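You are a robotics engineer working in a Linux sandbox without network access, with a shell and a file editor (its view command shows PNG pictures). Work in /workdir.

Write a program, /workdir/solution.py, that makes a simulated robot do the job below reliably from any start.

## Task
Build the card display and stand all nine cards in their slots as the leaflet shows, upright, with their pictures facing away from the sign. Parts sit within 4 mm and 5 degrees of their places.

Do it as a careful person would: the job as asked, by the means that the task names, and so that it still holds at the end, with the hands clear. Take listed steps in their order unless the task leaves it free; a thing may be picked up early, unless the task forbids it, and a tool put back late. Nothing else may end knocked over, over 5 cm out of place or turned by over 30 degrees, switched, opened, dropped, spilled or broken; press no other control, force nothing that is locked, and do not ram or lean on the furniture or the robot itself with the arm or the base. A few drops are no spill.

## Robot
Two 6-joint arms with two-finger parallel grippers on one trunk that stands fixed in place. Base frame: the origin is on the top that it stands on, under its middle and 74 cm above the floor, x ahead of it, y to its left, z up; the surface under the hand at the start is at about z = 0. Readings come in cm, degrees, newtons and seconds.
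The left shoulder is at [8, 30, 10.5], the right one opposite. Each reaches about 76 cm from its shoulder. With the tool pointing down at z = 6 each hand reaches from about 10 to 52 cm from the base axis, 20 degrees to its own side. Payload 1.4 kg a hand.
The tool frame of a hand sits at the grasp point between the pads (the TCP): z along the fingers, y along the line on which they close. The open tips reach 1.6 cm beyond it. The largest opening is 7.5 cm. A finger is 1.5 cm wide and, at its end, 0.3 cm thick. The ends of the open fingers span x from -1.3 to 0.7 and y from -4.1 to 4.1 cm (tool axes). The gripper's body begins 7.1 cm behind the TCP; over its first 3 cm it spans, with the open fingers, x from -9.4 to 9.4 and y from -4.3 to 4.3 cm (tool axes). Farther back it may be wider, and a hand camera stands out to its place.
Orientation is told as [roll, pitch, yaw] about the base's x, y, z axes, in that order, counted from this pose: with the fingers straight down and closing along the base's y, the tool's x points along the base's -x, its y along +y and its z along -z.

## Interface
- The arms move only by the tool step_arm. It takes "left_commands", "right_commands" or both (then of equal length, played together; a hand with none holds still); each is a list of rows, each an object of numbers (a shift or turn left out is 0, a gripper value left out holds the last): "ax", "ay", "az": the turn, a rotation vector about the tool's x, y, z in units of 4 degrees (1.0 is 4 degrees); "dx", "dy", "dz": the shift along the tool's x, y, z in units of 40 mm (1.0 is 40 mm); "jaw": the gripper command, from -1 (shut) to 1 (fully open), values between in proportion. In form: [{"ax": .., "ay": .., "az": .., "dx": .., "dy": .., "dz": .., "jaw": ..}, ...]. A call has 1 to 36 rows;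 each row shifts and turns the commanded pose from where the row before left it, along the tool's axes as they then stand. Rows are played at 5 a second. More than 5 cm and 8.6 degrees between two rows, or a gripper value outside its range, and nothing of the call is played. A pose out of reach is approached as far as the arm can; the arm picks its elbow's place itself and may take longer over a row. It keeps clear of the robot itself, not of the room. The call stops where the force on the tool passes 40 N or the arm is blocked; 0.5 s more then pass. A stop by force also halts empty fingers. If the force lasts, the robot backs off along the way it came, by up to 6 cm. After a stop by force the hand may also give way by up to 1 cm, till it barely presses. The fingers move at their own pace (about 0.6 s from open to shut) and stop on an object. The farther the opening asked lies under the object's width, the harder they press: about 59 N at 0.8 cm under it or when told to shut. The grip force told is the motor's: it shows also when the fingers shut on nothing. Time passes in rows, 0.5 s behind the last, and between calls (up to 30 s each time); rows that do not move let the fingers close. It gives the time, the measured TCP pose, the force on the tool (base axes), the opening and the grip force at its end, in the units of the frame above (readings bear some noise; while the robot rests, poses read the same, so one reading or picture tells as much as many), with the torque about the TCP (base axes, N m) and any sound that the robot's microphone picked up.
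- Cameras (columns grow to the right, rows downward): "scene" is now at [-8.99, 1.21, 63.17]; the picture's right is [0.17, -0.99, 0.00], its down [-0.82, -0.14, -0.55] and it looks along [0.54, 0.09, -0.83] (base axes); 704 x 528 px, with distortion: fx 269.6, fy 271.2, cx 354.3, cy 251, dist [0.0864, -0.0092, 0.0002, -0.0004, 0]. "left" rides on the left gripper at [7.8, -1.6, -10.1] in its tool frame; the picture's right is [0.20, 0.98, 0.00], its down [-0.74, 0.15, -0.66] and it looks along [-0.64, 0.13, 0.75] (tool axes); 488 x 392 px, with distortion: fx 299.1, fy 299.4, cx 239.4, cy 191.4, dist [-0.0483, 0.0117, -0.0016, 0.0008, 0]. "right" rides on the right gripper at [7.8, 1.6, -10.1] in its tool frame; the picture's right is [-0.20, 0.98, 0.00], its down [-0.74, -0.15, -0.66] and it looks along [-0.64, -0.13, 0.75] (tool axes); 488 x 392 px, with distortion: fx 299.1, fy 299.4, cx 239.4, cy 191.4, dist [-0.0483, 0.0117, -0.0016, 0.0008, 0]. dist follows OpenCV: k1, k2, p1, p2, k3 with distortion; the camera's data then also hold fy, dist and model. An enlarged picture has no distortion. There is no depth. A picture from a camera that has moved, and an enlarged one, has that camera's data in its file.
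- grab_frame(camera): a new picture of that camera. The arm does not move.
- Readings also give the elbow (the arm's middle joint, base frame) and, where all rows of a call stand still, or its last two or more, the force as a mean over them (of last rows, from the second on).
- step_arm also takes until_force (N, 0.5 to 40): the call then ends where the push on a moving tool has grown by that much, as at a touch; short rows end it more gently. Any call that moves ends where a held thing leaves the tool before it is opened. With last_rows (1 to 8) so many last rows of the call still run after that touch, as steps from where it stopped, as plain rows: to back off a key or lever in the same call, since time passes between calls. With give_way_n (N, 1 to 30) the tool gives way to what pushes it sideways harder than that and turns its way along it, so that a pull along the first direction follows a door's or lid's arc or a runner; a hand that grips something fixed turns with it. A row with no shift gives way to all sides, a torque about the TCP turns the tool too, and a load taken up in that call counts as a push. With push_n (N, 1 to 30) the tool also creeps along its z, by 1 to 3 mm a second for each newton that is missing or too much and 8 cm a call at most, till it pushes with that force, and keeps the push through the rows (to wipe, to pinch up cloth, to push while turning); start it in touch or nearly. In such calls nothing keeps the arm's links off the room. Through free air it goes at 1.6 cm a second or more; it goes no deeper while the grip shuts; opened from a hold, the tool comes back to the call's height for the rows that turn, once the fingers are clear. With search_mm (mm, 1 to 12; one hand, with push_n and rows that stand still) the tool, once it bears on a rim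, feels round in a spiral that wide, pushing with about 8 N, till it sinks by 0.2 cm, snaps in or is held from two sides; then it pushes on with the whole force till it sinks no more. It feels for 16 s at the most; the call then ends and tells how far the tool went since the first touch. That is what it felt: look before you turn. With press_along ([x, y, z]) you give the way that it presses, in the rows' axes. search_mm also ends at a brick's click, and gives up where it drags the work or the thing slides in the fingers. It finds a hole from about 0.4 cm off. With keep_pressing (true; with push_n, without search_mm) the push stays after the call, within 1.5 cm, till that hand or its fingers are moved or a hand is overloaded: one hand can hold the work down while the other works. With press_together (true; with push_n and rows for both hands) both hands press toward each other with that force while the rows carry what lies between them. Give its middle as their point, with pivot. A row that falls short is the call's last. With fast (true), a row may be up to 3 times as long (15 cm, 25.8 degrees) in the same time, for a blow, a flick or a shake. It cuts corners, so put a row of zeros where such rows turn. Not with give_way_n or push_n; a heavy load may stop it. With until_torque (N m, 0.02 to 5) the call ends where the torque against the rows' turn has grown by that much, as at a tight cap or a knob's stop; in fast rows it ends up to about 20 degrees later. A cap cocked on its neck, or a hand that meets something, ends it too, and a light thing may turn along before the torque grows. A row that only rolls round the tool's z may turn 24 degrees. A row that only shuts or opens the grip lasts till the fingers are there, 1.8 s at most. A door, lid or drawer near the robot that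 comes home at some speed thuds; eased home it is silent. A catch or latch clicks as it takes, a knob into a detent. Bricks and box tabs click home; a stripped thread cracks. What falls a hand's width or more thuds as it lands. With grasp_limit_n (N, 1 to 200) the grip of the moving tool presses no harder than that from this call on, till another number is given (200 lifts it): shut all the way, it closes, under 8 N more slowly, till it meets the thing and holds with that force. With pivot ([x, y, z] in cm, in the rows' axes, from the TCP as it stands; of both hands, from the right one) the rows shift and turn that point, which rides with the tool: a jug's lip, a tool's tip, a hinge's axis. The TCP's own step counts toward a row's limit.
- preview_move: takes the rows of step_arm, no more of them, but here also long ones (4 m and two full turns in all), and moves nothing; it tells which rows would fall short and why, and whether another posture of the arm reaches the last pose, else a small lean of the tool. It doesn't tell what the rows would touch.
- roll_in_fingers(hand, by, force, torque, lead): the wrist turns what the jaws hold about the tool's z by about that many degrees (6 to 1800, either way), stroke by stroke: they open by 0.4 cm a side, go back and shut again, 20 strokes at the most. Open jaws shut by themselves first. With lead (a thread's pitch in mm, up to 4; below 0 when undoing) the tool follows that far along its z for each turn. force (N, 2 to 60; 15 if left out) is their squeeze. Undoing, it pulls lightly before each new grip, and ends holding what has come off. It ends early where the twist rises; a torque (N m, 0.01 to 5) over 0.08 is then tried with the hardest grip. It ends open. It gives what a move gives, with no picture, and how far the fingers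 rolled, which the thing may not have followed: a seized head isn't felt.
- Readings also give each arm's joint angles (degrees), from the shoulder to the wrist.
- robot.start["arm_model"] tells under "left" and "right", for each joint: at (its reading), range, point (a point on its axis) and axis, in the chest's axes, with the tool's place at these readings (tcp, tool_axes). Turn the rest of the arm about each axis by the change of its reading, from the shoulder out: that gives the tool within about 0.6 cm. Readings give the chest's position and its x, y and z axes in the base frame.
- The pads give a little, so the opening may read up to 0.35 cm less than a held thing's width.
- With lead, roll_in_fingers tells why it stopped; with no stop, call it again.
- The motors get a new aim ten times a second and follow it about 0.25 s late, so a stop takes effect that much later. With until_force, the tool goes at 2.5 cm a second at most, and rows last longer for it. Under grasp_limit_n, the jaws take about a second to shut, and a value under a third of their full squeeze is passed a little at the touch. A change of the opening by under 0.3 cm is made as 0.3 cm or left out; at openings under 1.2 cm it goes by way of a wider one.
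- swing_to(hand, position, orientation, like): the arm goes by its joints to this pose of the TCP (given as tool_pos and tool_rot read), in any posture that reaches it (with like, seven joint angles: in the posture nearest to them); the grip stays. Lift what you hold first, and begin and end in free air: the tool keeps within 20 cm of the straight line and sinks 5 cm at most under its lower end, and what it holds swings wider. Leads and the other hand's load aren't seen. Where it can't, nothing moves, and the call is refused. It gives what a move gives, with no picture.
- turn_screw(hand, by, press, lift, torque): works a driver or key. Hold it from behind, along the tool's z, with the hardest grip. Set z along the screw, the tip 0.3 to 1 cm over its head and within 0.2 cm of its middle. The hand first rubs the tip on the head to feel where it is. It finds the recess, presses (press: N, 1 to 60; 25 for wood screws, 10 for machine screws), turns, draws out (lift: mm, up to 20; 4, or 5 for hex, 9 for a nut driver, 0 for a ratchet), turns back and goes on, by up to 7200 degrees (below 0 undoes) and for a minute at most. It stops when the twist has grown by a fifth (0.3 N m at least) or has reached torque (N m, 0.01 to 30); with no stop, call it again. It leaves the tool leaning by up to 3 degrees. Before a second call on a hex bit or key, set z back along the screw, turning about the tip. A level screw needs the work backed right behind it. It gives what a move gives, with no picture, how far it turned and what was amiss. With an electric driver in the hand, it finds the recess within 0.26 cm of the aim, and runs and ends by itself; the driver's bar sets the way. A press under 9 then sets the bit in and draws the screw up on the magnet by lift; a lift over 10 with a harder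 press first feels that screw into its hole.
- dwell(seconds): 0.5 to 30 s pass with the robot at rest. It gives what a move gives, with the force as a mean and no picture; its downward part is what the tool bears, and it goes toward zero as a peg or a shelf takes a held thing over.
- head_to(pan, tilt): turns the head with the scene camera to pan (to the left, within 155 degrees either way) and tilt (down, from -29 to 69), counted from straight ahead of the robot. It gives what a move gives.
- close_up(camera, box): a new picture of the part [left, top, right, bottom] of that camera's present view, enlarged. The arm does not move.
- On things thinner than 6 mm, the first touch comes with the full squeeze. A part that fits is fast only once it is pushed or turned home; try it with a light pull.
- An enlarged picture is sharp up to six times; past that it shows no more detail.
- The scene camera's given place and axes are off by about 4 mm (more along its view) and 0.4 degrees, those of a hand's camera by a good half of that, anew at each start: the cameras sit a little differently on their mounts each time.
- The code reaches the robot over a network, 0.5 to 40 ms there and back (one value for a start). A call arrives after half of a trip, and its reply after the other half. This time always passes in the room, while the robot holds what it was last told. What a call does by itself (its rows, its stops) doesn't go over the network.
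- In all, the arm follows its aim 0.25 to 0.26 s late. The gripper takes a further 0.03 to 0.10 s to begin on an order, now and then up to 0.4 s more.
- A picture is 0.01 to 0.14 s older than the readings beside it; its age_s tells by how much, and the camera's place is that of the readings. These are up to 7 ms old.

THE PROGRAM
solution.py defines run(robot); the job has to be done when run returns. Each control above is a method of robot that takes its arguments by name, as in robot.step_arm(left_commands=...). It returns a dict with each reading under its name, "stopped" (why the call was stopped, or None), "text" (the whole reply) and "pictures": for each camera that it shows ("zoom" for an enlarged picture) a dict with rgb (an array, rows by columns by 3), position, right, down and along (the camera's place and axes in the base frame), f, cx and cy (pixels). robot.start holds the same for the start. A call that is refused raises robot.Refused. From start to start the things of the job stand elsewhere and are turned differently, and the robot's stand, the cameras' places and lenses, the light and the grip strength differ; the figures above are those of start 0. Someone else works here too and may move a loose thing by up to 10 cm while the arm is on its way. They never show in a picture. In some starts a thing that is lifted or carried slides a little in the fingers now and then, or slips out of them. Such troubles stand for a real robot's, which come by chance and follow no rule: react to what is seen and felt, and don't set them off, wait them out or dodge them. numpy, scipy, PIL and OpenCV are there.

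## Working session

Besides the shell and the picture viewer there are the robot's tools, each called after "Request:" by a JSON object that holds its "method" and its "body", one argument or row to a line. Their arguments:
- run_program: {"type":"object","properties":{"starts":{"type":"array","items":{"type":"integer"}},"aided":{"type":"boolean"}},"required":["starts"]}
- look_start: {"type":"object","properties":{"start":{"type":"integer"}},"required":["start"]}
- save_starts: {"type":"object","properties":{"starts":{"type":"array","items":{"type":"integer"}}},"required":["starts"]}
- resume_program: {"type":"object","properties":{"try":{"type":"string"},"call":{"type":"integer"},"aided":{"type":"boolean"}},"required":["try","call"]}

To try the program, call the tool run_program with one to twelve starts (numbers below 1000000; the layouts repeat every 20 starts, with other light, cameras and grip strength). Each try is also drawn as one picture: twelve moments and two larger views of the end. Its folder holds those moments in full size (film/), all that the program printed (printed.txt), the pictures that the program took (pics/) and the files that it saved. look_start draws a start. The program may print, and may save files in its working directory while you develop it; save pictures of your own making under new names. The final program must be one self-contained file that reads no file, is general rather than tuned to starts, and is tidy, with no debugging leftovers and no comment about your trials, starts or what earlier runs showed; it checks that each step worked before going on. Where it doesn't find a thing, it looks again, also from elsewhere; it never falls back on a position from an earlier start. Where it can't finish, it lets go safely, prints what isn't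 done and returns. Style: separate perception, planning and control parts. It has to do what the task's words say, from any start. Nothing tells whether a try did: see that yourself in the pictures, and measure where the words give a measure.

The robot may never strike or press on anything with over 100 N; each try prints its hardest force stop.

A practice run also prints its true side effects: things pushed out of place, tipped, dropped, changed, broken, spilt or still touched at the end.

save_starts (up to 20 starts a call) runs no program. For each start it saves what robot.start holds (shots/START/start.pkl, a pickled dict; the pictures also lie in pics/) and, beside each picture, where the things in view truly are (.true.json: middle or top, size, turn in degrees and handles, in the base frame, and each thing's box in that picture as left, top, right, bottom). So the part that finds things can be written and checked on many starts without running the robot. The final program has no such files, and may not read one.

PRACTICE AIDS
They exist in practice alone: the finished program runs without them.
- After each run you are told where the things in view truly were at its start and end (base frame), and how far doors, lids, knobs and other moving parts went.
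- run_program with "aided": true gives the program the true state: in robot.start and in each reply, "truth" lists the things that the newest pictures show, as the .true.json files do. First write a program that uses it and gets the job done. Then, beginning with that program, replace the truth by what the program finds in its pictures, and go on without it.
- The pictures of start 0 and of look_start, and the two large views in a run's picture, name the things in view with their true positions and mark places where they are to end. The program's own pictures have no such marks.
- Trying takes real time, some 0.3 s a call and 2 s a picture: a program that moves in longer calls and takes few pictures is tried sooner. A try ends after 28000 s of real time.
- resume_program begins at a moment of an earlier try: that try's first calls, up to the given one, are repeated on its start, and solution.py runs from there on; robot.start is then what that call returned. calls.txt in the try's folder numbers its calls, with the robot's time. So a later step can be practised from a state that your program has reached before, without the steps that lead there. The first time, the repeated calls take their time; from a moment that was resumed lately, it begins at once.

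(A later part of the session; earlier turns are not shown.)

Request:
{"method": "run_program", "body": {
  "starts": [120,121,122,123,124,125,126,127,128,129,130,131]
}}

```text
start 120: the program ran to its end; ended at 2060 s after 1132 calls; force stops 0; side effects: none; picture: runs/062_start120/film.png
truly, at the start (base frame, cm): display base middle [45.8, -7.0, 2.5], turned -123.0 degrees; stepped side middle [22.7, 22.2, 6.2], turned 135.0 degrees; sign post middle [10.5, 9.3, 10.5], turned 135.0 degrees; stepped side middle [19.9, 25.1, 6.2], turned 135.0 degrees; sign post middle [10.7, 15.6, 10.5], turned 135.0 degrees; display sign middle [61.2, -25.2, 2.8], turned -127.0 degrees; card shelf middle [76.5, -36.7, 1.3], turned -127.0 degrees; red tree card middle [24.9, 15.1, 5.0], turned 135.0 degrees; blue star card middle [29.3, 7.0, 5.0], turned 135.0 degrees; yellow bauble card middle [17.3, 7.4, 5.0], turned 135.0 degrees; card shelf middle [71.3, -32.8, 1.3], turned -127.0 degrees; green heart card middle [36.9, 14.7, 5.0], turned 135.0 degrees; pink snowman card middle [28.8, 18.9, 5.0], turned 135.0 degrees; purple wreath card middle [33.1, 10.8, 5.0], turned 135.0 degrees; card shelf middle [66.0, -28.8, 1.3], turned -127.0 degrees; orange gift card middle [25.5, 3.2, 5.0], turned 135.0 degrees
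truly, at the end (base frame, cm): display base middle [41.2, -15.7, 2.5], turned 52.0 degrees; stepped side middle [50.0, -7.4, 6.3], turned 52.0 degrees; sign post middle [40.5, -4.3, 12.2], turned 97.0 degrees; stepped side middle [35.2, -26.2, 6.3], turned 52.0 degrees; sign post middle [30.0, -17.7, 12.2], turned 21.0 degrees; display sign middle [35.2, -11.0, 21.9], turned 52.0 degrees; card shelf middle [39.1, -14.0, 10.8], turned -128.0 degrees; red tree card middle [41.8, -25.4, 8.7], turned 52.0 degrees; blue star card middle [46.2, -19.6, 8.7], turned 52.0 degrees; yellow bauble card middle [50.8, -13.8, 8.7], turned 52.0 degrees; card shelf middle [42.7, -16.8, 7.8], turned -128.0 degrees; green heart card middle [38.2, -22.5, 11.7], turned 53.0 degrees; pink snowman card middle [42.7, -16.7, 11.7], turned 52.0 degrees; purple wreath card middle [47.1, -11.0, 11.7], turned 52.0 degrees; card shelf middle [46.2, -19.6, 4.8], turned -128.0 degrees; orange gift card middle [34.6, -19.7, 14.7], turned 52.0 degrees
undone 0 []

start 121: the program ran to its end; ended at 1962 s after 1047 calls; force stops 0; side effects: none; picture: runs/062_start121/film.png
truly, at the start (base frame, cm): display base middle [43.4, -8.4, 2.5], turned 133.0 degrees; stepped side middle [22.6, 22.3, 6.2], turned 135.0 degrees; sign post middle [10.3, 9.4, 10.5], turned 135.0 degrees; stepped side middle [19.7, 25.1, 6.2], turned 135.0 degrees; sign post middle [10.5, 15.6, 10.5], turned 135.0 degrees; display sign middle [61.3, -20.8, 2.8], turned -138.0 degrees; card shelf middle [74.3, -35.0, 1.3], turned -138.0 degrees; red tree card middle [24.7, 15.1, 5.0], turned 135.0 degrees; blue star card middle [29.1, 7.0, 5.0], turned 135.0 degrees; yellow bauble card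 middle [17.1, 7.5, 5.0], turned 135.0 degrees; card shelf middle [69.8, -30.1, 1.3], turned -138.0 degrees; green heart card middle [36.7, 14.6, 5.0], turned 135.0 degrees; pink snowman card middle [28.6, 18.9, 5.0], turned 135.0 degrees; purple wreath card middle [32.9, 10.8, 5.0], turned 135.0 degrees; card shelf middle [65.4, -25.2, 1.3], turned -138.0 degrees; orange gift card middle [25.2, 3.2, 5.0], turned 135.0 degrees
truly, at the end (base frame, cm): display base middle [40.0, -14.5, 2.5], turned 54.0 degrees; stepped side middle [48.5, -5.8, 6.3], turned 54.0 degrees; sign post middle [38.8, -3.2, 12.2], turned 98.0 degrees; stepped side middle [34.3, -25.2, 6.3], turned 54.0 degrees; sign post middle [28.8, -16.9, 12.2], turned 84.0 degrees; display sign middle [33.8, -10.0, 21.9], turned 54.0 degrees; card shelf middle [37.7, -12.8, 10.8], turned -126.0 degrees; red tree card middle [40.7, -24.0, 8.7], turned 53.0 degrees; blue star card middle [45.1, -18.1, 8.7], turned 53.0 degrees; yellow bauble card middle [49.4, -12.2, 8.7], turned 54.0 degrees; card shelf middle [41.5, -15.5, 7.8], turned -126.0 degrees; green heart card middle [37.2, -21.3, 11.7], turned 54.0 degrees; pink snowman card middle [41.6, -15.4, 11.7], turned 54.0 degrees; purple wreath card middle [45.9, -9.5, 11.7], turned 53.0 degrees; card shelf middle [45.1, -18.1, 4.8], turned -126.0 degrees; orange gift card middle [33.5, -18.7, 14.7], turned 54.0 degrees
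undone 0 []

start 122: the program ran to its end; ended at 2421 s after 1268 calls; force stops 0; side effects: none; picture: runs/062_start122/film.png
truly, at the start (base frame, cm): display base middle [42.0, -10.4, 2.5], turned 139.0 degrees; stepped side middle [22.6, 22.3, 6.2], turned 135.0 degrees; sign post middle [10.3, 9.4, 10.5], turned 135.0 degrees; stepped side middle [19.7, 25.1, 6.2], turned 135.0 degrees; sign post middle [10.5, 15.6, 10.5], turned 135.0 degrees; display sign middle [61.3, -21.2, 2.8], turned -140.0 degrees; card shelf middle [73.7, -35.9, 1.3], turned -140.0 degrees; red tree card middle [24.7, 15.1, 5.0], turned 135.0 degrees; blue star card middle [29.1, 7.0, 5.0], turned 135.0 degrees; yellow bauble card middle [17.1, 7.5, 5.0], turned 135.0 degrees; card shelf middle [69.4, -30.8, 1.3], turned -140.0 degrees; green heart card middle [36.7, 14.6, 5.0], turned 135.0 degrees; pink snowman card middle [28.6, 18.9, 5.0], turned 135.0 degrees; purple wreath card middle [32.9, 10.8, 5.0], turned 135.0 degrees; card shelf middle [65.2, -25.8, 1.3], turned -140.0 degrees; orange gift card middle [25.2, 3.2, 5.0], turned 135.0 degrees
truly, at the end (base frame, cm): display base middle [40.8, -16.1, 2.5], turned 52.0 degrees; stepped side middle [34.7, -26.6, 6.3], turned 52.0 degrees; sign post middle [40.0, -4.7, 12.2], turned 34.0 degrees; stepped side middle [49.6, -7.7, 6.3], turned 52.0 degrees; sign post middle [29.5, -18.1, 12.2], turned -9.0 degrees; display sign middle [34.8, -11.3, 21.9], turned 52.0 degrees; card shelf middle [38.7, -14.3, 10.8], turned -128.0 degrees; red tree card middle [41.3, -25.5, 8.7], turned 52.0 degrees; blue star card middle [45.7, -19.7, 8.7], turned 52.0 degrees; yellow bauble card middle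 [50.2, -14.0, 8.7], turned 52.0 degrees; card shelf middle [42.1, -17.1, 7.8], turned -128.0 degrees; green heart card middle [37.9, -22.8, 11.7], turned 52.0 degrees; pink snowman card middle [42.2, -17.0, 11.7], turned 51.0 degrees; purple wreath card middle [46.7, -11.4, 11.7], turned 52.0 degrees; card shelf middle [45.7, -19.8, 4.8], turned -128.0 degrees; orange gift card middle [34.3, -20.0, 14.7], turned 52.0 degrees
undone 0 []

start 123: the program ran to its end; ended at 1928 s after 1031 calls; force stops 0; side effects: none; picture: runs/062_start123/film.png
truly, at the start (base frame, cm): display base middle [43.7, -9.5, 2.5], turned 136.0 degrees; stepped side middle [22.2, 22.7, 6.2], turned 141.0 degrees; sign post middle [11.3, 8.7, 10.5], turned 141.0 degrees; stepped side middle [19.1, 25.3, 6.2], turned 141.0 degrees; sign post middle [10.9, 14.9, 10.5], turned 141.0 degrees; display sign middle [59.2, -23.2, 2.8], turned -131.0 degrees; card shelf middle [73.7, -35.9, 1.3], turned -131.0 degrees; red tree card middle [25.1, 15.9, 5.0], turned 141.0 degrees; blue star card middle [30.2, 8.2, 5.0], turned 141.0 degrees; yellow bauble card middle [18.3, 7.5, 5.0], turned 141.0 degrees; card shelf middle [68.7, -31.6, 1.3], turned -131.0 degrees; green heart card middle [37.1, 16.6, 5.0], turned 141.0 degrees; pink snowman card middle [28.5, 20.1, 5.0], turned 141.0 degrees; purple wreath card middle [33.7, 12.4, 5.0], turned 141.0 degrees; card shelf middle [63.7, -27.2, 1.3], turned -131.0 degrees; orange gift card middle [26.8, 4.0, 5.0], turned 141.0 degrees
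truly, at the end (base frame, cm): display base middle [40.7, -15.8, 2.5], turned 54.0 degrees; stepped side middle [49.2, -7.2, 6.3], turned 54.0 degrees; sign post middle [39.6, -4.4, 12.2], turned 38.0 degrees; stepped side middle [35.0, -26.5, 6.3], turned 54.0 degrees; sign post middle [29.5, -18.1, 12.2], turned 19.0 degrees; display sign middle [34.5, -11.3, 21.9], turned 54.0 degrees; card shelf middle [38.5, -14.2, 10.8], turned -126.0 degrees; red tree card middle [41.5, -25.3, 8.7], turned 54.0 degrees; blue star card middle [45.8, -19.5, 8.7], turned 54.0 degrees; yellow bauble card middle [50.2, -13.5, 8.7], turned 53.0 degrees; card shelf middle [42.2, -16.8, 7.8], turned -126.0 degrees; green heart card middle [37.9, -22.6, 11.7], turned 54.0 degrees; pink snowman card middle [42.3, -16.8, 11.7], turned 54.0 degrees; purple wreath card middle [46.6, -10.9, 11.7], turned 54.0 degrees; card shelf middle [45.8, -19.5, 4.8], turned -126.0 degrees; orange gift card middle [34.2, -19.9, 14.7], turned 54.0 degrees
undone 0 []

start 124: the program ran to its end; ended at 1888 s after 971 calls; force stops 0; side effects: none; picture: runs/062_start124/film.png
truly, at the start (base frame, cm): display base middle [45.9, -8.6, 2.5], turned 25.0 degrees; stepped side middle [22.6, 22.3, 6.2], turned 135.0 degrees; stepped side middle [19.7, 25.1, 6.2], turned 135.0 degrees; display sign middle [60.7, -23.0, 2.8], turned -138.0 degrees; card shelf middle [73.5, -37.3, 1.3], turned -138.0 degrees; red tree card middle [24.7, 15.1, 5.0], turned 135.0 degrees; blue star card middle [29.1, 7.0, 5.0], turned 135.0 degrees; yellow bauble card middle [17.1, 7.5, 5.0], turned 135.0 degrees; card shelf middle [69.1, -32.3, 1.3], turned -138.0 degrees; green heart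 card middle [36.7, 14.6, 5.0], turned 135.0 degrees; pink snowman card middle [28.6, 18.9, 5.0], turned 135.0 degrees; purple wreath card middle [32.9, 10.8, 5.0], turned 135.0 degrees; card shelf middle [64.7, -27.4, 1.3], turned -138.0 degrees; orange gift card middle [25.2, 3.2, 5.0], turned 135.0 degrees; teal snowflake card middle [20.9, 11.3, 5.0], turned 135.0 degrees; black candle card middle [21.4, -0.6, 5.0], turned 135.0 degrees
truly, at the end (base frame, cm): display base middle [41.4, -16.3, 2.5], turned 50.0 degrees; stepped side middle [50.4, -8.2, 6.3], turned 50.0 degrees; sign post middle [41.0, -5.0, 12.2], turned 34.0 degrees; stepped side middle [35.1, -26.6, 6.3], turned 50.0 degrees; sign post middle [30.1, -18.0, 12.2], turned 82.0 degrees; display sign middle [35.6, -11.4, 21.9], turned 50.0 degrees; card shelf middle [39.3, -14.5, 10.8], turned -130.0 degrees; red tree card middle [41.6, -25.8, 8.7], turned 50.0 degrees; blue star card middle [46.1, -20.3, 8.7], turned 50.0 degrees; yellow bauble card middle [50.8, -14.7, 8.7], turned 50.0 degrees; card shelf middle [42.8, -17.4, 7.8], turned -130.0 degrees; green heart card middle [38.2, -22.9, 11.7], turned 50.0 degrees; pink snowman card middle [42.9, -17.3, 11.7], turned 50.0 degrees; purple wreath card middle [47.5, -11.8, 11.7], turned 49.0 degrees; card shelf middle [46.2, -20.3, 4.8], turned -130.0 degrees; orange gift card middle [34.7, -20.1, 14.7], turned 50.0 degrees
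undone 0 []

start 125: the program ran to its end; ended at 2012 s after 1073 calls; force stops 0; side effects: none; picture: runs/062_start125/film.png
truly, at the start (base frame, cm): display base middle [43.1, -9.2, 2.5], turned 136.0 degrees; stepped side middle [22.6, 22.3, 6.2], turned 135.0 degrees; sign post middle [10.3, 9.4, 10.5], turned 135.0 degrees; stepped side middle [19.7, 25.1, 6.2], turned 135.0 degrees; sign post middle [10.5, 15.6, 10.5], turned 135.0 degrees; display sign middle [59.7, -22.3, 2.8], turned -138.0 degrees; card shelf middle [72.5, -36.6, 1.3], turned -138.0 degrees; red tree card middle [24.7, 15.1, 5.0], turned 135.0 degrees; blue star card middle [29.1, 7.0, 5.0], turned 135.0 degrees; yellow bauble card middle [17.1, 7.5, 5.0], turned 135.0 degrees; card shelf middle [68.1, -31.7, 1.3], turned -138.0 degrees; green heart card middle [36.7, 14.6, 5.0], turned 135.0 degrees; pink snowman card middle [28.6, 18.9, 5.0], turned 135.0 degrees; purple wreath card middle [32.9, 10.8, 5.0], turned 135.0 degrees; card shelf middle [63.7, -26.7, 1.3], turned -138.0 degrees; orange gift card middle [25.2, 3.2, 5.0], turned 135.0 degrees
truly, at the end (base frame, cm): display base middle [40.8, -16.2, 2.5], turned 52.0 degrees; stepped side middle [49.5, -7.8, 6.3], turned 52.0 degrees; sign post middle [40.0, -4.9, 12.2], turned 40.0 degrees; stepped side middle [34.9, -26.8, 6.3], turned 52.0 degrees; sign post middle [29.6, -18.4, 12.2], turned 87.0 degrees; display sign middle [34.8, -11.6, 21.9], turned 52.0 degrees; card shelf middle [38.7, -14.6, 10.8], turned -127.0 degrees; red tree card middle [41.4, -25.9, 8.7], turned 53.0 degrees; blue star card middle [45.8, -20.1, 8.7], turned 53.0 degrees; yellow bauble card middle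 [50.1, -14.2, 8.7], turned 53.0 degrees; card shelf middle [42.2, -17.3, 7.8], turned -127.0 degrees; green heart card middle [37.8, -23.1, 11.7], turned 53.0 degrees; pink snowman card middle [42.1, -17.4, 11.7], turned 53.0 degrees; purple wreath card middle [46.6, -11.4, 11.7], turned 53.0 degrees; card shelf middle [45.8, -20.0, 4.8], turned -127.0 degrees; orange gift card middle [34.3, -20.3, 14.7], turned 53.0 degrees
undone 0 []

start 126: the program ran to its end; ended at 1998 s after 1014 calls; force stops 0; side effects: none; picture: runs/062_start126/film.png
truly, at the start (base frame, cm): display base middle [46.1, -7.5, 2.5], turned 125.0 degrees; stepped side middle [22.6, 22.3, 6.2], turned 135.0 degrees; sign post middle [10.3, 9.4, 10.5], turned 135.0 degrees; stepped side middle [19.7, 25.1, 6.2], turned 135.0 degrees; sign post middle [10.5, 15.6, 10.5], turned 135.0 degrees; display sign middle [62.5, -23.4, 2.8], turned -142.0 degrees; card shelf middle [74.4, -38.5, 1.3], turned -142.0 degrees; red tree card middle [24.7, 15.1, 5.0], turned 135.0 degrees; blue star card middle [29.1, 7.0, 5.0], turned 135.0 degrees; yellow bauble card middle [17.1, 7.5, 5.0], turned 135.0 degrees; card shelf middle [70.3, -33.3, 1.3], turned -142.0 degrees; green heart card middle [36.7, 14.6, 5.0], turned 135.0 degrees; pink snowman card middle [28.6, 18.9, 5.0], turned 135.0 degrees; purple wreath card middle [32.9, 10.8, 5.0], turned 135.0 degrees; card shelf middle [66.2, -28.1, 1.3], turned -142.0 degrees; orange gift card middle [25.2, 3.2, 5.0], turned 135.0 degrees
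truly, at the end (base frame, cm): display base middle [40.7, -16.1, 2.5], turned 53.0 degrees; stepped side middle [34.8, -26.8, 6.3], turned 53.0 degrees; sign post middle [39.7, -4.7, 12.2], turned 38.0 degrees; stepped side middle [49.2, -7.5, 6.3], turned 53.0 degrees; sign post middle [29.5, -18.3, 12.2], turned 83.0 degrees; display sign middle [34.5, -11.5, 21.9], turned 53.0 degrees; card shelf middle [38.5, -14.4, 10.8], turned -127.0 degrees; red tree card middle [41.2, -25.7, 8.7], turned 53.0 degrees; blue star card middle [45.5, -19.9, 8.7], turned 53.0 degrees; yellow bauble card middle [50.0, -14.0, 8.7], turned 53.0 degrees; card shelf middle [42.1, -17.1, 7.8], turned -127.0 degrees; green heart card middle [37.6, -23.0, 11.7], turned 53.0 degrees; pink snowman card middle [42.1, -17.1, 11.7], turned 53.0 degrees; purple wreath card middle [46.4, -11.3, 11.7], turned 53.0 degrees; card shelf middle [45.6, -19.8, 4.8], turned -127.0 degrees; orange gift card middle [34.2, -20.2, 14.7], turned 54.0 degrees
undone 0 []

start 127: the program ran to its end; ended at 2293 s after 1182 calls; force stops 0; side effects: none; picture: runs/062_start127/film.png
truly, at the start (base frame, cm): display base middle [45.6, -6.1, 2.5], turned 59.0 degrees; stepped side middle [22.6, 22.3, 6.2], turned 135.0 degrees; sign post middle [10.3, 9.4, 10.5], turned 135.0 degrees; stepped side middle [19.7, 25.1, 6.2], turned 135.0 degrees; sign post middle [10.5, 15.6, 10.5], turned 135.0 degrees; display sign middle [61.1, -24.7, 2.8], turned -136.0 degrees; card shelf middle [74.5, -38.5, 1.3], turned -136.0 degrees; red tree card middle [24.7, 15.1, 5.0], turned 135.0 degrees; blue star card middle [29.1, 7.0, 5.0], turned 135.0 degrees; yellow bauble card middle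 [17.1, 7.5, 5.0], turned 135.0 degrees; card shelf middle [69.9, -33.7, 1.3], turned -136.0 degrees; green heart card middle [36.7, 14.6, 5.0], turned 135.0 degrees; pink snowman card middle [28.6, 18.9, 5.0], turned 135.0 degrees; purple wreath card middle [32.9, 10.8, 5.0], turned 135.0 degrees; card shelf middle [65.3, -29.0, 1.3], turned -136.0 degrees; orange gift card middle [25.2, 3.2, 5.0], turned 135.0 degrees
truly, at the end (base frame, cm): display base middle [40.5, -12.2, 2.5], turned 58.0 degrees; stepped side middle [48.2, -2.9, 6.3], turned 58.0 degrees; sign post middle [38.5, -1.0, 12.2], turned 43.0 degrees; stepped side middle [35.6, -23.3, 6.3], turned 58.0 degrees; sign post middle [29.6, -15.5, 12.2], turned 1.0 degrees; display sign middle [34.0, -8.2, 21.9], turned 58.0 degrees; card shelf middle [38.0, -10.7, 10.8], turned -122.0 degrees; red tree card middle [42.1, -21.6, 8.7], turned 59.0 degrees; blue star card middle [45.8, -15.5, 8.7], turned 59.0 degrees; yellow bauble card middle [49.6, -9.2, 8.7], turned 59.0 degrees; card shelf middle [41.9, -13.1, 7.8], turned -122.0 degrees; green heart card middle [38.1, -19.3, 11.7], turned 58.0 degrees; pink snowman card middle [41.8, -13.2, 11.7], turned 58.0 degrees; purple wreath card middle [45.7, -6.9, 11.7], turned 58.0 degrees; card shelf middle [45.8, -15.5, 4.8], turned -121.0 degrees; orange gift card middle [34.2, -16.8, 14.7], turned 59.0 degrees
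undone 0 []

start 128: the program ran to its end; ended at 2314 s after 1241 calls; force stops 0; side effects: none; picture: runs/062_start128/film.png
truly, at the start (base frame, cm): display base middle [43.1, -10.7, 2.5], turned 129.0 degrees; stepped side middle [22.6, 22.3, 6.2], turned 135.0 degrees; sign post middle [10.3, 9.4, 10.5], turned 135.0 degrees; stepped side middle [19.7, 25.1, 6.2], turned 135.0 degrees; sign post middle [10.5, 15.6, 10.5], turned 135.0 degrees; display sign middle [58.7, -24.0, 2.8], turned -135.0 degrees; card shelf middle [72.3, -37.5, 1.3], turned -135.0 degrees; red tree card middle [24.7, 15.1, 5.0], turned 135.0 degrees; blue star card middle [29.1, 7.0, 5.0], turned 135.0 degrees; yellow bauble card middle [17.1, 7.5, 5.0], turned 135.0 degrees; card shelf middle [67.7, -32.9, 1.3], turned -135.0 degrees; green heart card middle [36.7, 14.6, 5.0], turned 135.0 degrees; pink snowman card middle [28.6, 18.9, 5.0], turned 135.0 degrees; purple wreath card middle [32.9, 10.8, 5.0], turned 135.0 degrees; card shelf middle [63.0, -28.2, 1.3], turned -135.0 degrees; orange gift card middle [25.2, 3.2, 5.0], turned 135.0 degrees
truly, at the end (base frame, cm): display base middle [40.0, -11.7, 2.5], turned 60.0 degrees; stepped side middle [47.5, -2.1, 6.3], turned 60.0 degrees; sign post middle [37.6, -0.6, 12.2], turned 60.0 degrees; stepped side middle [35.7, -23.0, 6.3], turned 60.0 degrees; sign post middle [29.2, -15.4, 12.2], turned 3.0 degrees; display sign middle [33.4, -7.9, 21.9], turned 60.0 degrees; card shelf middle [37.6, -10.3, 10.8], turned -120.0 degrees; blue star card middle [45.6, -14.8, 8.7], turned 60.0 degrees; yellow bauble card middle [49.1, -8.5, 8.7], turned 60.0 degrees; card shelf middle [41.6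, -12.5, 7.8], turned -120.0 degrees; green heart card middle [38.1, -18.7, 11.7], turned 60.0 degrees; pink snowman card middle [41.7, -12.4, 11.7], turned 60.0 degrees; purple wreath card middle [45.2, -6.3, 11.7], turned 60.0 degrees; card shelf middle [45.5, -14.8, 4.8], turned -120.0 degrees; orange gift card middle [34.0, -16.6, 14.7], turned 61.0 degrees; teal snowflake card middle [37.6, -10.3, 14.7], turned 60.0 degrees
undone 0 []

start 129: the program ran to its end; ended at 2068 s after 1089 calls; force stops 0; side effects: none; picture: runs/062_start129/film.png
truly, at the start (base frame, cm): display base middle [46.9, -6.6, 2.5], turned 58.0 degrees; stepped side middle [23.1, 22.0, 6.2], turned 138.0 degrees; sign post middle [11.5, 8.5, 10.5], turned 138.0 degrees; stepped side middle [20.2, 24.7, 6.2], turned 138.0 degrees; sign post middle [11.5, 14.7, 10.5], turned 138.0 degrees; display sign middle [62.1, -22.3, 2.8], turned -143.0 degrees; card shelf middle [73.7, -37.6, 1.3], turned -143.0 degrees; red tree card middle [25.7, 14.9, 5.0], turned 138.0 degrees; blue star card middle [30.4, 7.0, 5.0], turned 138.0 degrees; yellow bauble card middle [18.4, 6.9, 5.0], turned 138.0 degrees; card shelf middle [69.7, -32.3, 1.3], turned -143.0 degrees; green heart card middle [37.6, 15.1, 5.0], turned 138.0 degrees; pink snowman card middle [29.3, 19.0, 5.0], turned 138.0 degrees; purple wreath card middle [34.0, 11.1, 5.0], turned 138.0 degrees; card shelf middle [65.7, -27.1, 1.3], turned -143.0 degrees; orange gift card middle [26.8, 3.0, 5.0], turned 138.0 degrees
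truly, at the end (base frame, cm): display base middle [40.9, -16.4, 2.5], turned 51.0 degrees; stepped side middle [34.8, -26.8, 6.3], turned 51.0 degrees; sign post middle [40.3, -5.0, 12.2], turned 36.0 degrees; stepped side middle [49.8, -8.1, 6.3], turned 51.0 degrees; sign post middle [29.7, -18.3, 12.2], turned 22.0 degrees; display sign middle [35.0, -11.6, 21.9], turned 51.0 degrees; card shelf middle [38.8, -14.7, 10.8], turned -128.0 degrees; yellow bauble card middle [50.4, -14.4, 8.7], turned 51.0 degrees; card shelf middle [42.2, -17.5, 7.8], turned -128.0 degrees; green heart card middle [37.7, -23.2, 11.7], turned 52.0 degrees; pink snowman card middle [42.3, -17.4, 11.7], turned 52.0 degrees; purple wreath card middle [46.7, -11.7, 11.7], turned 52.0 degrees; card shelf middle [45.9, -20.3, 4.8], turned -129.0 degrees; orange gift card middle [34.4, -20.3, 14.7], turned 51.0 degrees; teal snowflake card middle [38.9, -14.6, 14.7], turned 51.0 degrees; black candle card middle [43.2, -8.8, 14.7], turned 52.0 degrees
undone 0 []

start 130: the program ran to its end; ended at 1899 s after 980 calls; force stops 0; side effects: none; picture: runs/062_start130/film.png
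truly, at the start (base frame, cm): display base middle [42.6, -9.6, 2.5], turned 130.0 degrees; stepped side middle [22.6, 22.3, 6.2], turned 135.0 degrees; sign post middle [10.3, 9.4, 10.5], turned 135.0 degrees; stepped side middle [19.7, 25.1, 6.2], turned 135.0 degrees; sign post middle [10.5, 15.6, 10.5], turned 135.0 degrees; display sign middle [61.5, -22.4, 2.8], turned -142.0 degrees; card shelf middle [73.4, -37.5, 1.3], turned -142.0 degrees; red tree card middle [24.7, 15.1, 5.0], turned 135.0 degrees; blue star card middle [29.1, 7.0, 5.0], turned 135.0 degrees; yellow bauble card middle [17.1, 7.5, 5.0], turned 135.0 degrees; card shelf middle [69.3, -32.3, 1.3], turned -142.0 degrees; green heart card middle [36.7, 14.6, 5.0], turned 135.0 degrees; pink snowman card middle [28.6, 18.9, 5.0], turned 135.0 degrees; purple wreath card middle [32.9, 10.8, 5.0], turned 135.0 degrees; card shelf middle [65.2, -27.1, 1.3], turned -142.0 degrees; orange gift card middle [25.2, 3.2, 5.0], turned 135.0 degrees
truly, at the end (base frame, cm): display base middle [40.6, -15.4, 2.5], turned 54.0 degrees; stepped side middle [49.1, -6.8, 6.3], turned 54.0 degrees; sign post middle [39.5, -4.1, 12.2], turned 39.0 degrees; stepped side middle [34.9, -26.1, 6.3], turned 54.0 degrees; sign post middle [29.4, -17.7, 12.2], turned 25.0 degrees; display sign middle [34.5, -10.9, 21.9], turned 54.0 degrees; card shelf middle [38.4, -13.7, 10.8], turned -126.0 degrees; red tree card middle [41.4, -25.0, 8.7], turned 53.0 degrees; blue star card middle [45.8, -19.1, 8.7], turned 53.0 degrees; yellow bauble card middle [50.0, -13.3, 8.7], turned 54.0 degrees; card shelf middle [42.1, -16.4, 7.8], turned -126.0 degrees; green heart card middle [37.8, -22.3, 11.7], turned 54.0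 degrees; pink snowman card middle [42.2, -16.3, 11.7], turned 54.0 degrees; purple wreath card middle [46.4, -10.6, 11.7], turned 54.0 degrees; card shelf middle [45.7, -19.1, 4.8], turned -126.0 degrees; orange gift card middle [33.9, -19.6, 14.7], turned 54.0 degrees
undone 0 []

start 131: the program ran to its end; ended at 1919 s after 975 calls; force stops 0; side effects: none; picture: runs/062_start131/film.png
truly, at the start (base frame, cm): display base middle [42.0, -9.8, 2.5], turned 132.0 degrees; stepped side middle [22.6, 22.3, 6.2], turned 135.0 degrees; sign post middle [10.3, 9.4, 10.5], turned 135.0 degrees; stepped side middle [19.7, 25.1, 6.2], turned 135.0 degrees; sign post middle [10.5, 15.6, 10.5], turned 135.0 degrees; display sign middle [60.1, -22.4, 2.8], turned -132.0 degrees; card shelf middle [74.4, -35.2, 1.3], turned -132.0 degrees; red tree card middle [24.7, 15.1, 5.0], turned 135.0 degrees; blue star card middle [29.1, 7.0, 5.0], turned 135.0 degrees; yellow bauble card middle [17.1, 7.5, 5.0], turned 135.0 degrees; card shelf middle [69.5, -30.8, 1.3], turned -132.0 degrees; green heart card middle [36.7, 14.6, 5.0], turned 135.0 degrees; pink snowman card middle [28.6, 18.9, 5.0], turned 135.0 degrees; purple wreath card middle [32.9, 10.8, 5.0], turned 135.0 degrees; card shelf middle [64.6, -26.4, 1.3], turned -132.0 degrees; orange gift card middle [25.2, 3.2, 5.0], turned 135.0 degrees
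truly, at the end (base frame, cm): display base middle [40.5, -16.1, 2.5], turned 53.0 degrees; stepped side middle [49.1, -7.6, 6.3], turned 53.0 degrees; sign post middle [39.6, -4.7, 12.2], turned 39.0 degrees; stepped side middle [34.6, -26.7, 6.3], turned 53.0 degrees; sign post middle [29.3, -18.2, 12.2], turned 83.0 degrees; display sign middle [34.4, -11.4, 21.9], turned 52.0 degrees; card shelf middle [38.3, -14.4, 10.8], turned -127.0 degrees; blue star card middle [45.3, -19.9, 8.7], turned 53.0 degrees; yellow bauble card middle [49.8, -14.0, 8.7], turned 53.0 degrees; card shelf middle [41.9, -17.1, 7.8], turned -127.0 degrees; green heart card middle [37.6, -22.8, 11.7], turned 53.0 degrees; pink snowman card middle [42.0, -17.0, 11.7], turned 53.0 degrees; purple wreath card middle [46.4, -11.3, 11.7], turned 53.0 degrees; card shelf middle [45.4, -19.8, 4.8], turned -127.0 degrees; orange gift card middle [34.0, -20.1, 14.7], turned 53.0 degrees; teal snowflake card middle [38.4, -14.3, 14.7], turned 54.0 degrees
undone 0 []
```

```bash
cd /workdir; grep -E "TROUBLE|!!|^found|reseat" runs/062_start*/log.txt | cut -c1-170; cd dev; python3 t98.py 062; grep -c straighten ../runs/062_start*/log.txt | tr '\n' ' '; grep -h "^leaflet \[" ../runs/062_start*/log.txt | wc -l
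```

```text
runs/062_start121/log.txt:reseat sign ('right', array([0. , 0. , 3.7]), array([ 0.81,  0.  , -0.59]))
runs/062_start122/log.txt:TROUBLE Trouble things do not stay where they are
runs/062_start127/log.txt:found shelf [ 63.31 -28.2    0.31] [0.   0.01 1.  ] 0.0 was [ 68.68 -31.7    0.29] 0.9612844134855988
runs/062_start128/log.txt:TROUBLE Trouble the right arm finds no way
runs/062_start128/log.txt:TROUBLE Astray the blue card is not where it should be
runs/062_start130/log.txt:!! miss [-0.19  1.69  0.64  0.03  0.27 -0.19] [-14.48  48.31  55.79  40.63  53.84 -41.64] 2.0847622351721604 2.2689855703981845
runs/062_start130/log.txt:TROUBLE Stopped the right arm did not arrive
062_start120 straighten 2 reseat 0 red 0.18(?) teal 0.13(?) orange 0.13(?)
062_start121 straighten 4 reseat 1 purple 0.23(?) pink 0.22(?) teal 0.18(?)
062_start122 straighten 4 reseat 0 green 0.22(?) orange 0.17(?) teal 0.12(?)
062_start123 straighten 3 reseat 0 purple 0.25(?) teal 0.23(?) orange 0.21(?)
062_start124 straighten 3 reseat 0 pink 0.20(?) right 0.16(?) teal 0.15(?)
062_start125 straighten 5 reseat 0 purple 0.17(?) orange 0.16(?) yellow 0.16(?)
062_start126 straighten 3 reseat 0 teal 0.25(?) orange 0.16(?) blue 0.16(?)
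062_start127 straighten 4 reseat 0 right 0.17(?) red 0.16(?) left 0.16(?)
062_start128 straighten 3 reseat 0 green 0.22(?) pink 0.21(?) purple 0.12(?)
062_start129 straighten 4 reseat 0 orange 0.16(?) yellow 0.14(?) teal 0.13(?)
062_start130 straighten 2 reseat 0 pink 0.19(?) sign 0.17(?) teal 0.14(?)
062_start131 straighten 2 reseat 0 blue 0.19(?) black 0.18(?) orange 0.18(?)
../runs/062_start120/log.txt:2 ../runs/062_start121/log.txt:4 ../runs/062_start122/log.txt:4 ../runs/062_start123/log.txt:3 ../runs/062_start124/log.txt:3 ../runs/062_start125/log.txt:5 ../runs/062_start126/log.txt:3 ../runs/062_start127/log.txt:4 ../runs/062_start128/log.txt:3 ../runs/062_start129/log.txt:4 ../runs/062_start130/log.txt:2 ../runs/062_start131/log.txt:2 32
```

View /workdir/runs/062_start120/film.png

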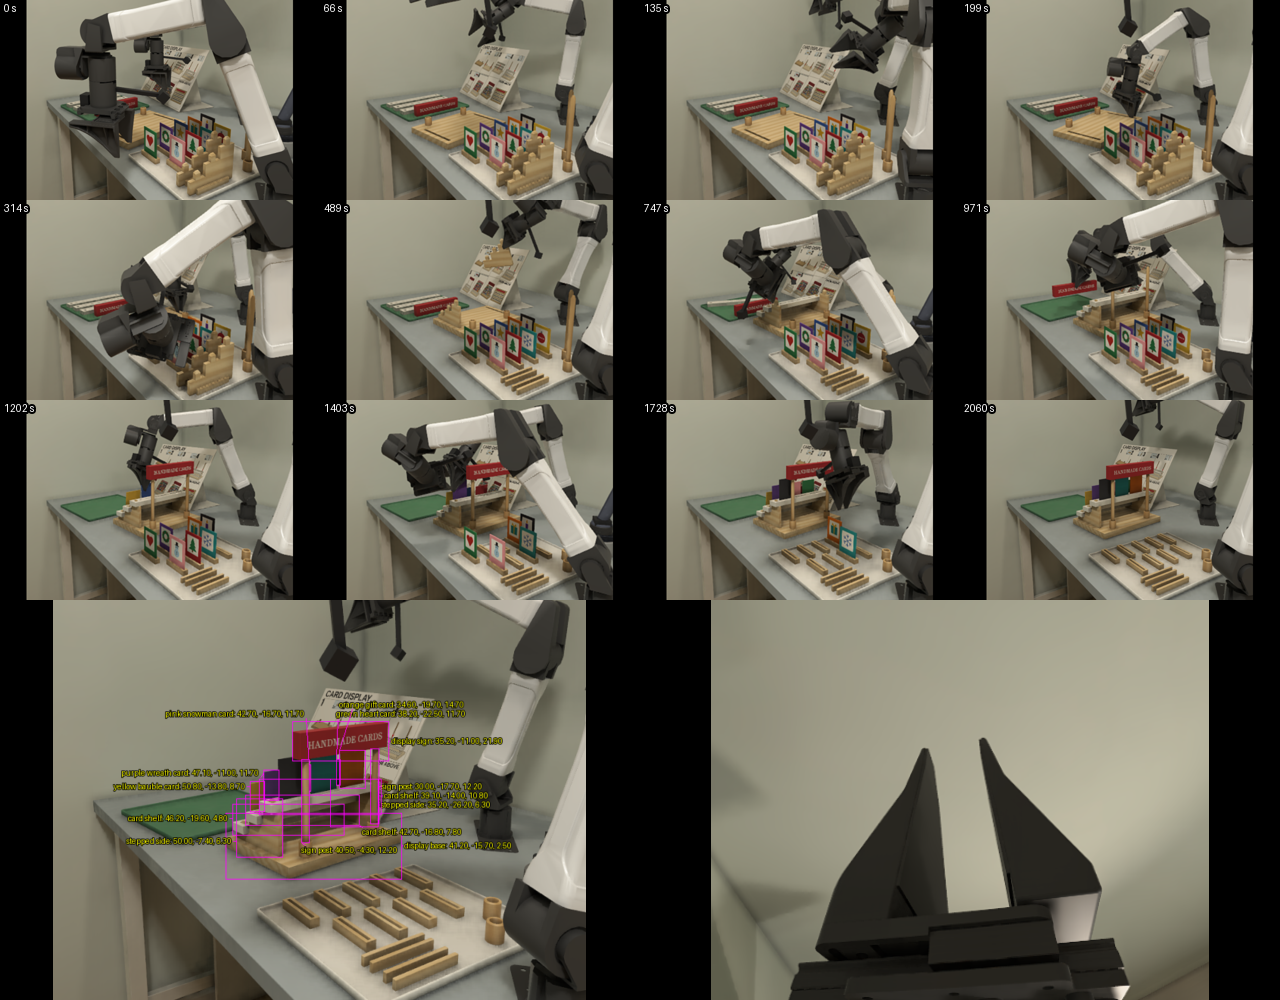

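```bash
cd /workdir; grep -n -B14 -A12 "finds no way" runs/062_start128/log.txt | cut -c1-200; echo ------; grep -n -B8 -A10 "blue card is not" runs/062_start128/log.txt | cut -c1-200; echo -----; grep -n -B14 -A8 '!! miss' runs/062_start130/log.txt | cut -c1-200
```

```text
531-   sink 0.0 [-0.02  0.1   0.09] [-0.2  1.3 -0. ] [0.17 0.02]
532-   sink 0.0 [0.03 0.07 0.08] [-0.3  1.2  0.1] [0.14 0.01]
533-   sink 4.0 [-0.05  0.    0.01] [-0.4  1.2 -0. ] [ 0.08 -0.05]
534-  [612] look right z1.0 base 475/0.82 white tray 6/1.00X yellow card 29/0.79
535-  in hand yellow card 0.7919917918484787 [-0.01  0.    0.  ] [ 0.01 -0.03  0.  ]
536-    doubt 1.07
537-  [613] look left z2.3 base 472/0.91 yellow card 50/0.97
538-    doubt 0.39
539-   seen [-0.05 -0.06  0.08] [-0.5  1.4 -0.1] [0.15 0.  ]
540-  let go [-0.05 -0.04  0.1 ] [-0.5  1.4 -0.1]
541-checkpoint fill619 619
542-> fill t=95
543-plan blue card -1.81 [('right', array([-2.4,  0. ,  3.5]), array([ 0.21,  0.  , -0.98]))]
544-> take t=95
545:TROUBLE Trouble the right arm finds no way
546-> fill t=99
547-plan blue card -1.98 [('right', array([1.2, 0. , 7.3]), array([ 0.59,  0.  , -0.81]))]
548-> take t=99
549-    way 2.8 8
550-  [626] look right z1.0 white tray 577/0.64
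551-TROUBLE Astray the blue card is not where it should be
552-  [630] look left z1.0 base 182/0.76 white tray 514/0.74
553-> fill t=100
554-plan blue card -2.68 [('left', array([2.4, 0. , 7.3]), array([-0.5 , -0.  , -0.87])), ('right', array([-2.4,  0. ,  5.7]), array([ 0.91,  0.  , -0.41]))]
555-> take t=101
556-    way 1.3 7
557-  [636] look left z1.0 base 274/0.78 white tray 580/0.79 post 38/0.79
------
543-plan blue card -1.81 [('right', array([-2.4,  0. ,  3.5]), array([ 0.21,  0.  , -0.98]))]
544-> take t=95
545-TROUBLE Trouble the right arm finds no way
546-> fill t=99
547-plan blue card -1.98 [('right', array([1.2, 0. , 7.3]), array([ 0.59,  0.  , -0.81]))]
548-> take t=99
549-    way 2.8 8
550-  [626] look right z1.0 white tray 577/0.64
551:TROUBLE Astray the blue card is not where it should be
552-  [630] look left z1.0 base 182/0.76 white tray 514/0.74
553-> fill t=100
554-plan blue card -2.68 [('left', array([2.4, 0. , 7.3]), array([-0.5 , -0.  , -0.87])), ('right', array([-2.4,  0. ,  5.7]), array([ 0.91,  0.  , -0.41]))]
555-> take t=101
556-    way 1.3 7
557-  [636] look left z1.0 base 274/0.78 white tray 580/0.79 post 38/0.79
558-    doubt 0.30
559-  approach left blue card way 20 moved [-0. -0.  0.] match 0.8319275910947838
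560-  closed 0.15 of 0.24
561-  [641] look left z1.0 base 354/0.69 white tray 392/0.90 blue card 40/0.94
-----
200-  let go [ 0.16  0.06 -0.05] [-0.3 -0.4  0.4]
201-checkpoint fill250 250
202-    doubt 3.13
203-  [252] look right z1.0 base 41/0.65 shelf 100/0.99 shelf 67/0.99 sign 72/0.93 shelf 292/0.95
204-    doubt 1.20
205-  [253] look left z1.9 base 351/0.77 shelf 61/0.36X sign 35/0.97
206-    doubt 0.86
207-  sits front shelf 0.70 [ 0.05 -0.03  0.01] [ 0.26  0.08 -0.14]
208-> fill t=48
209-doubtful shelf 0.0
210-  [255] look right z1.0 shelf 187/0.95 shelf 156/0.96 sign 58/0.81
211-plan middle shelf -2.73 [('right', array([-3.5 ,  0.  ,  1.95]), array([ 0.74,  0.  , -0.67]))]
212-> take t=49
213-    way 2.8 8
214:!! miss [-0.19  1.69  0.64  0.03  0.27 -0.19] [-14.48  48.31  55.79  40.63  53.84 -41.64] 2.0847622351721604 2.2689855703981845
215-TROUBLE Stopped the right arm did not arrive
216-> fill t=50
217-plan middle shelf -3.77 [('right', array([-7.  ,  0.  ,  2.25]), array([ 0.67,  0.  , -0.74]))]
218-rake 561 gap 0.60 slack 15.0 behind 0.75 swing 22 [-0.16  0.51 -0.84]
219-    way 2.8 8
220-  [261] look right z1.0 shelf 80/0.96 shelf 151/0.89
221-    doubt 0.33
222-  approach right shelf way 13 moved [-0.01 -0.01  0.  ] match 0.9625
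```

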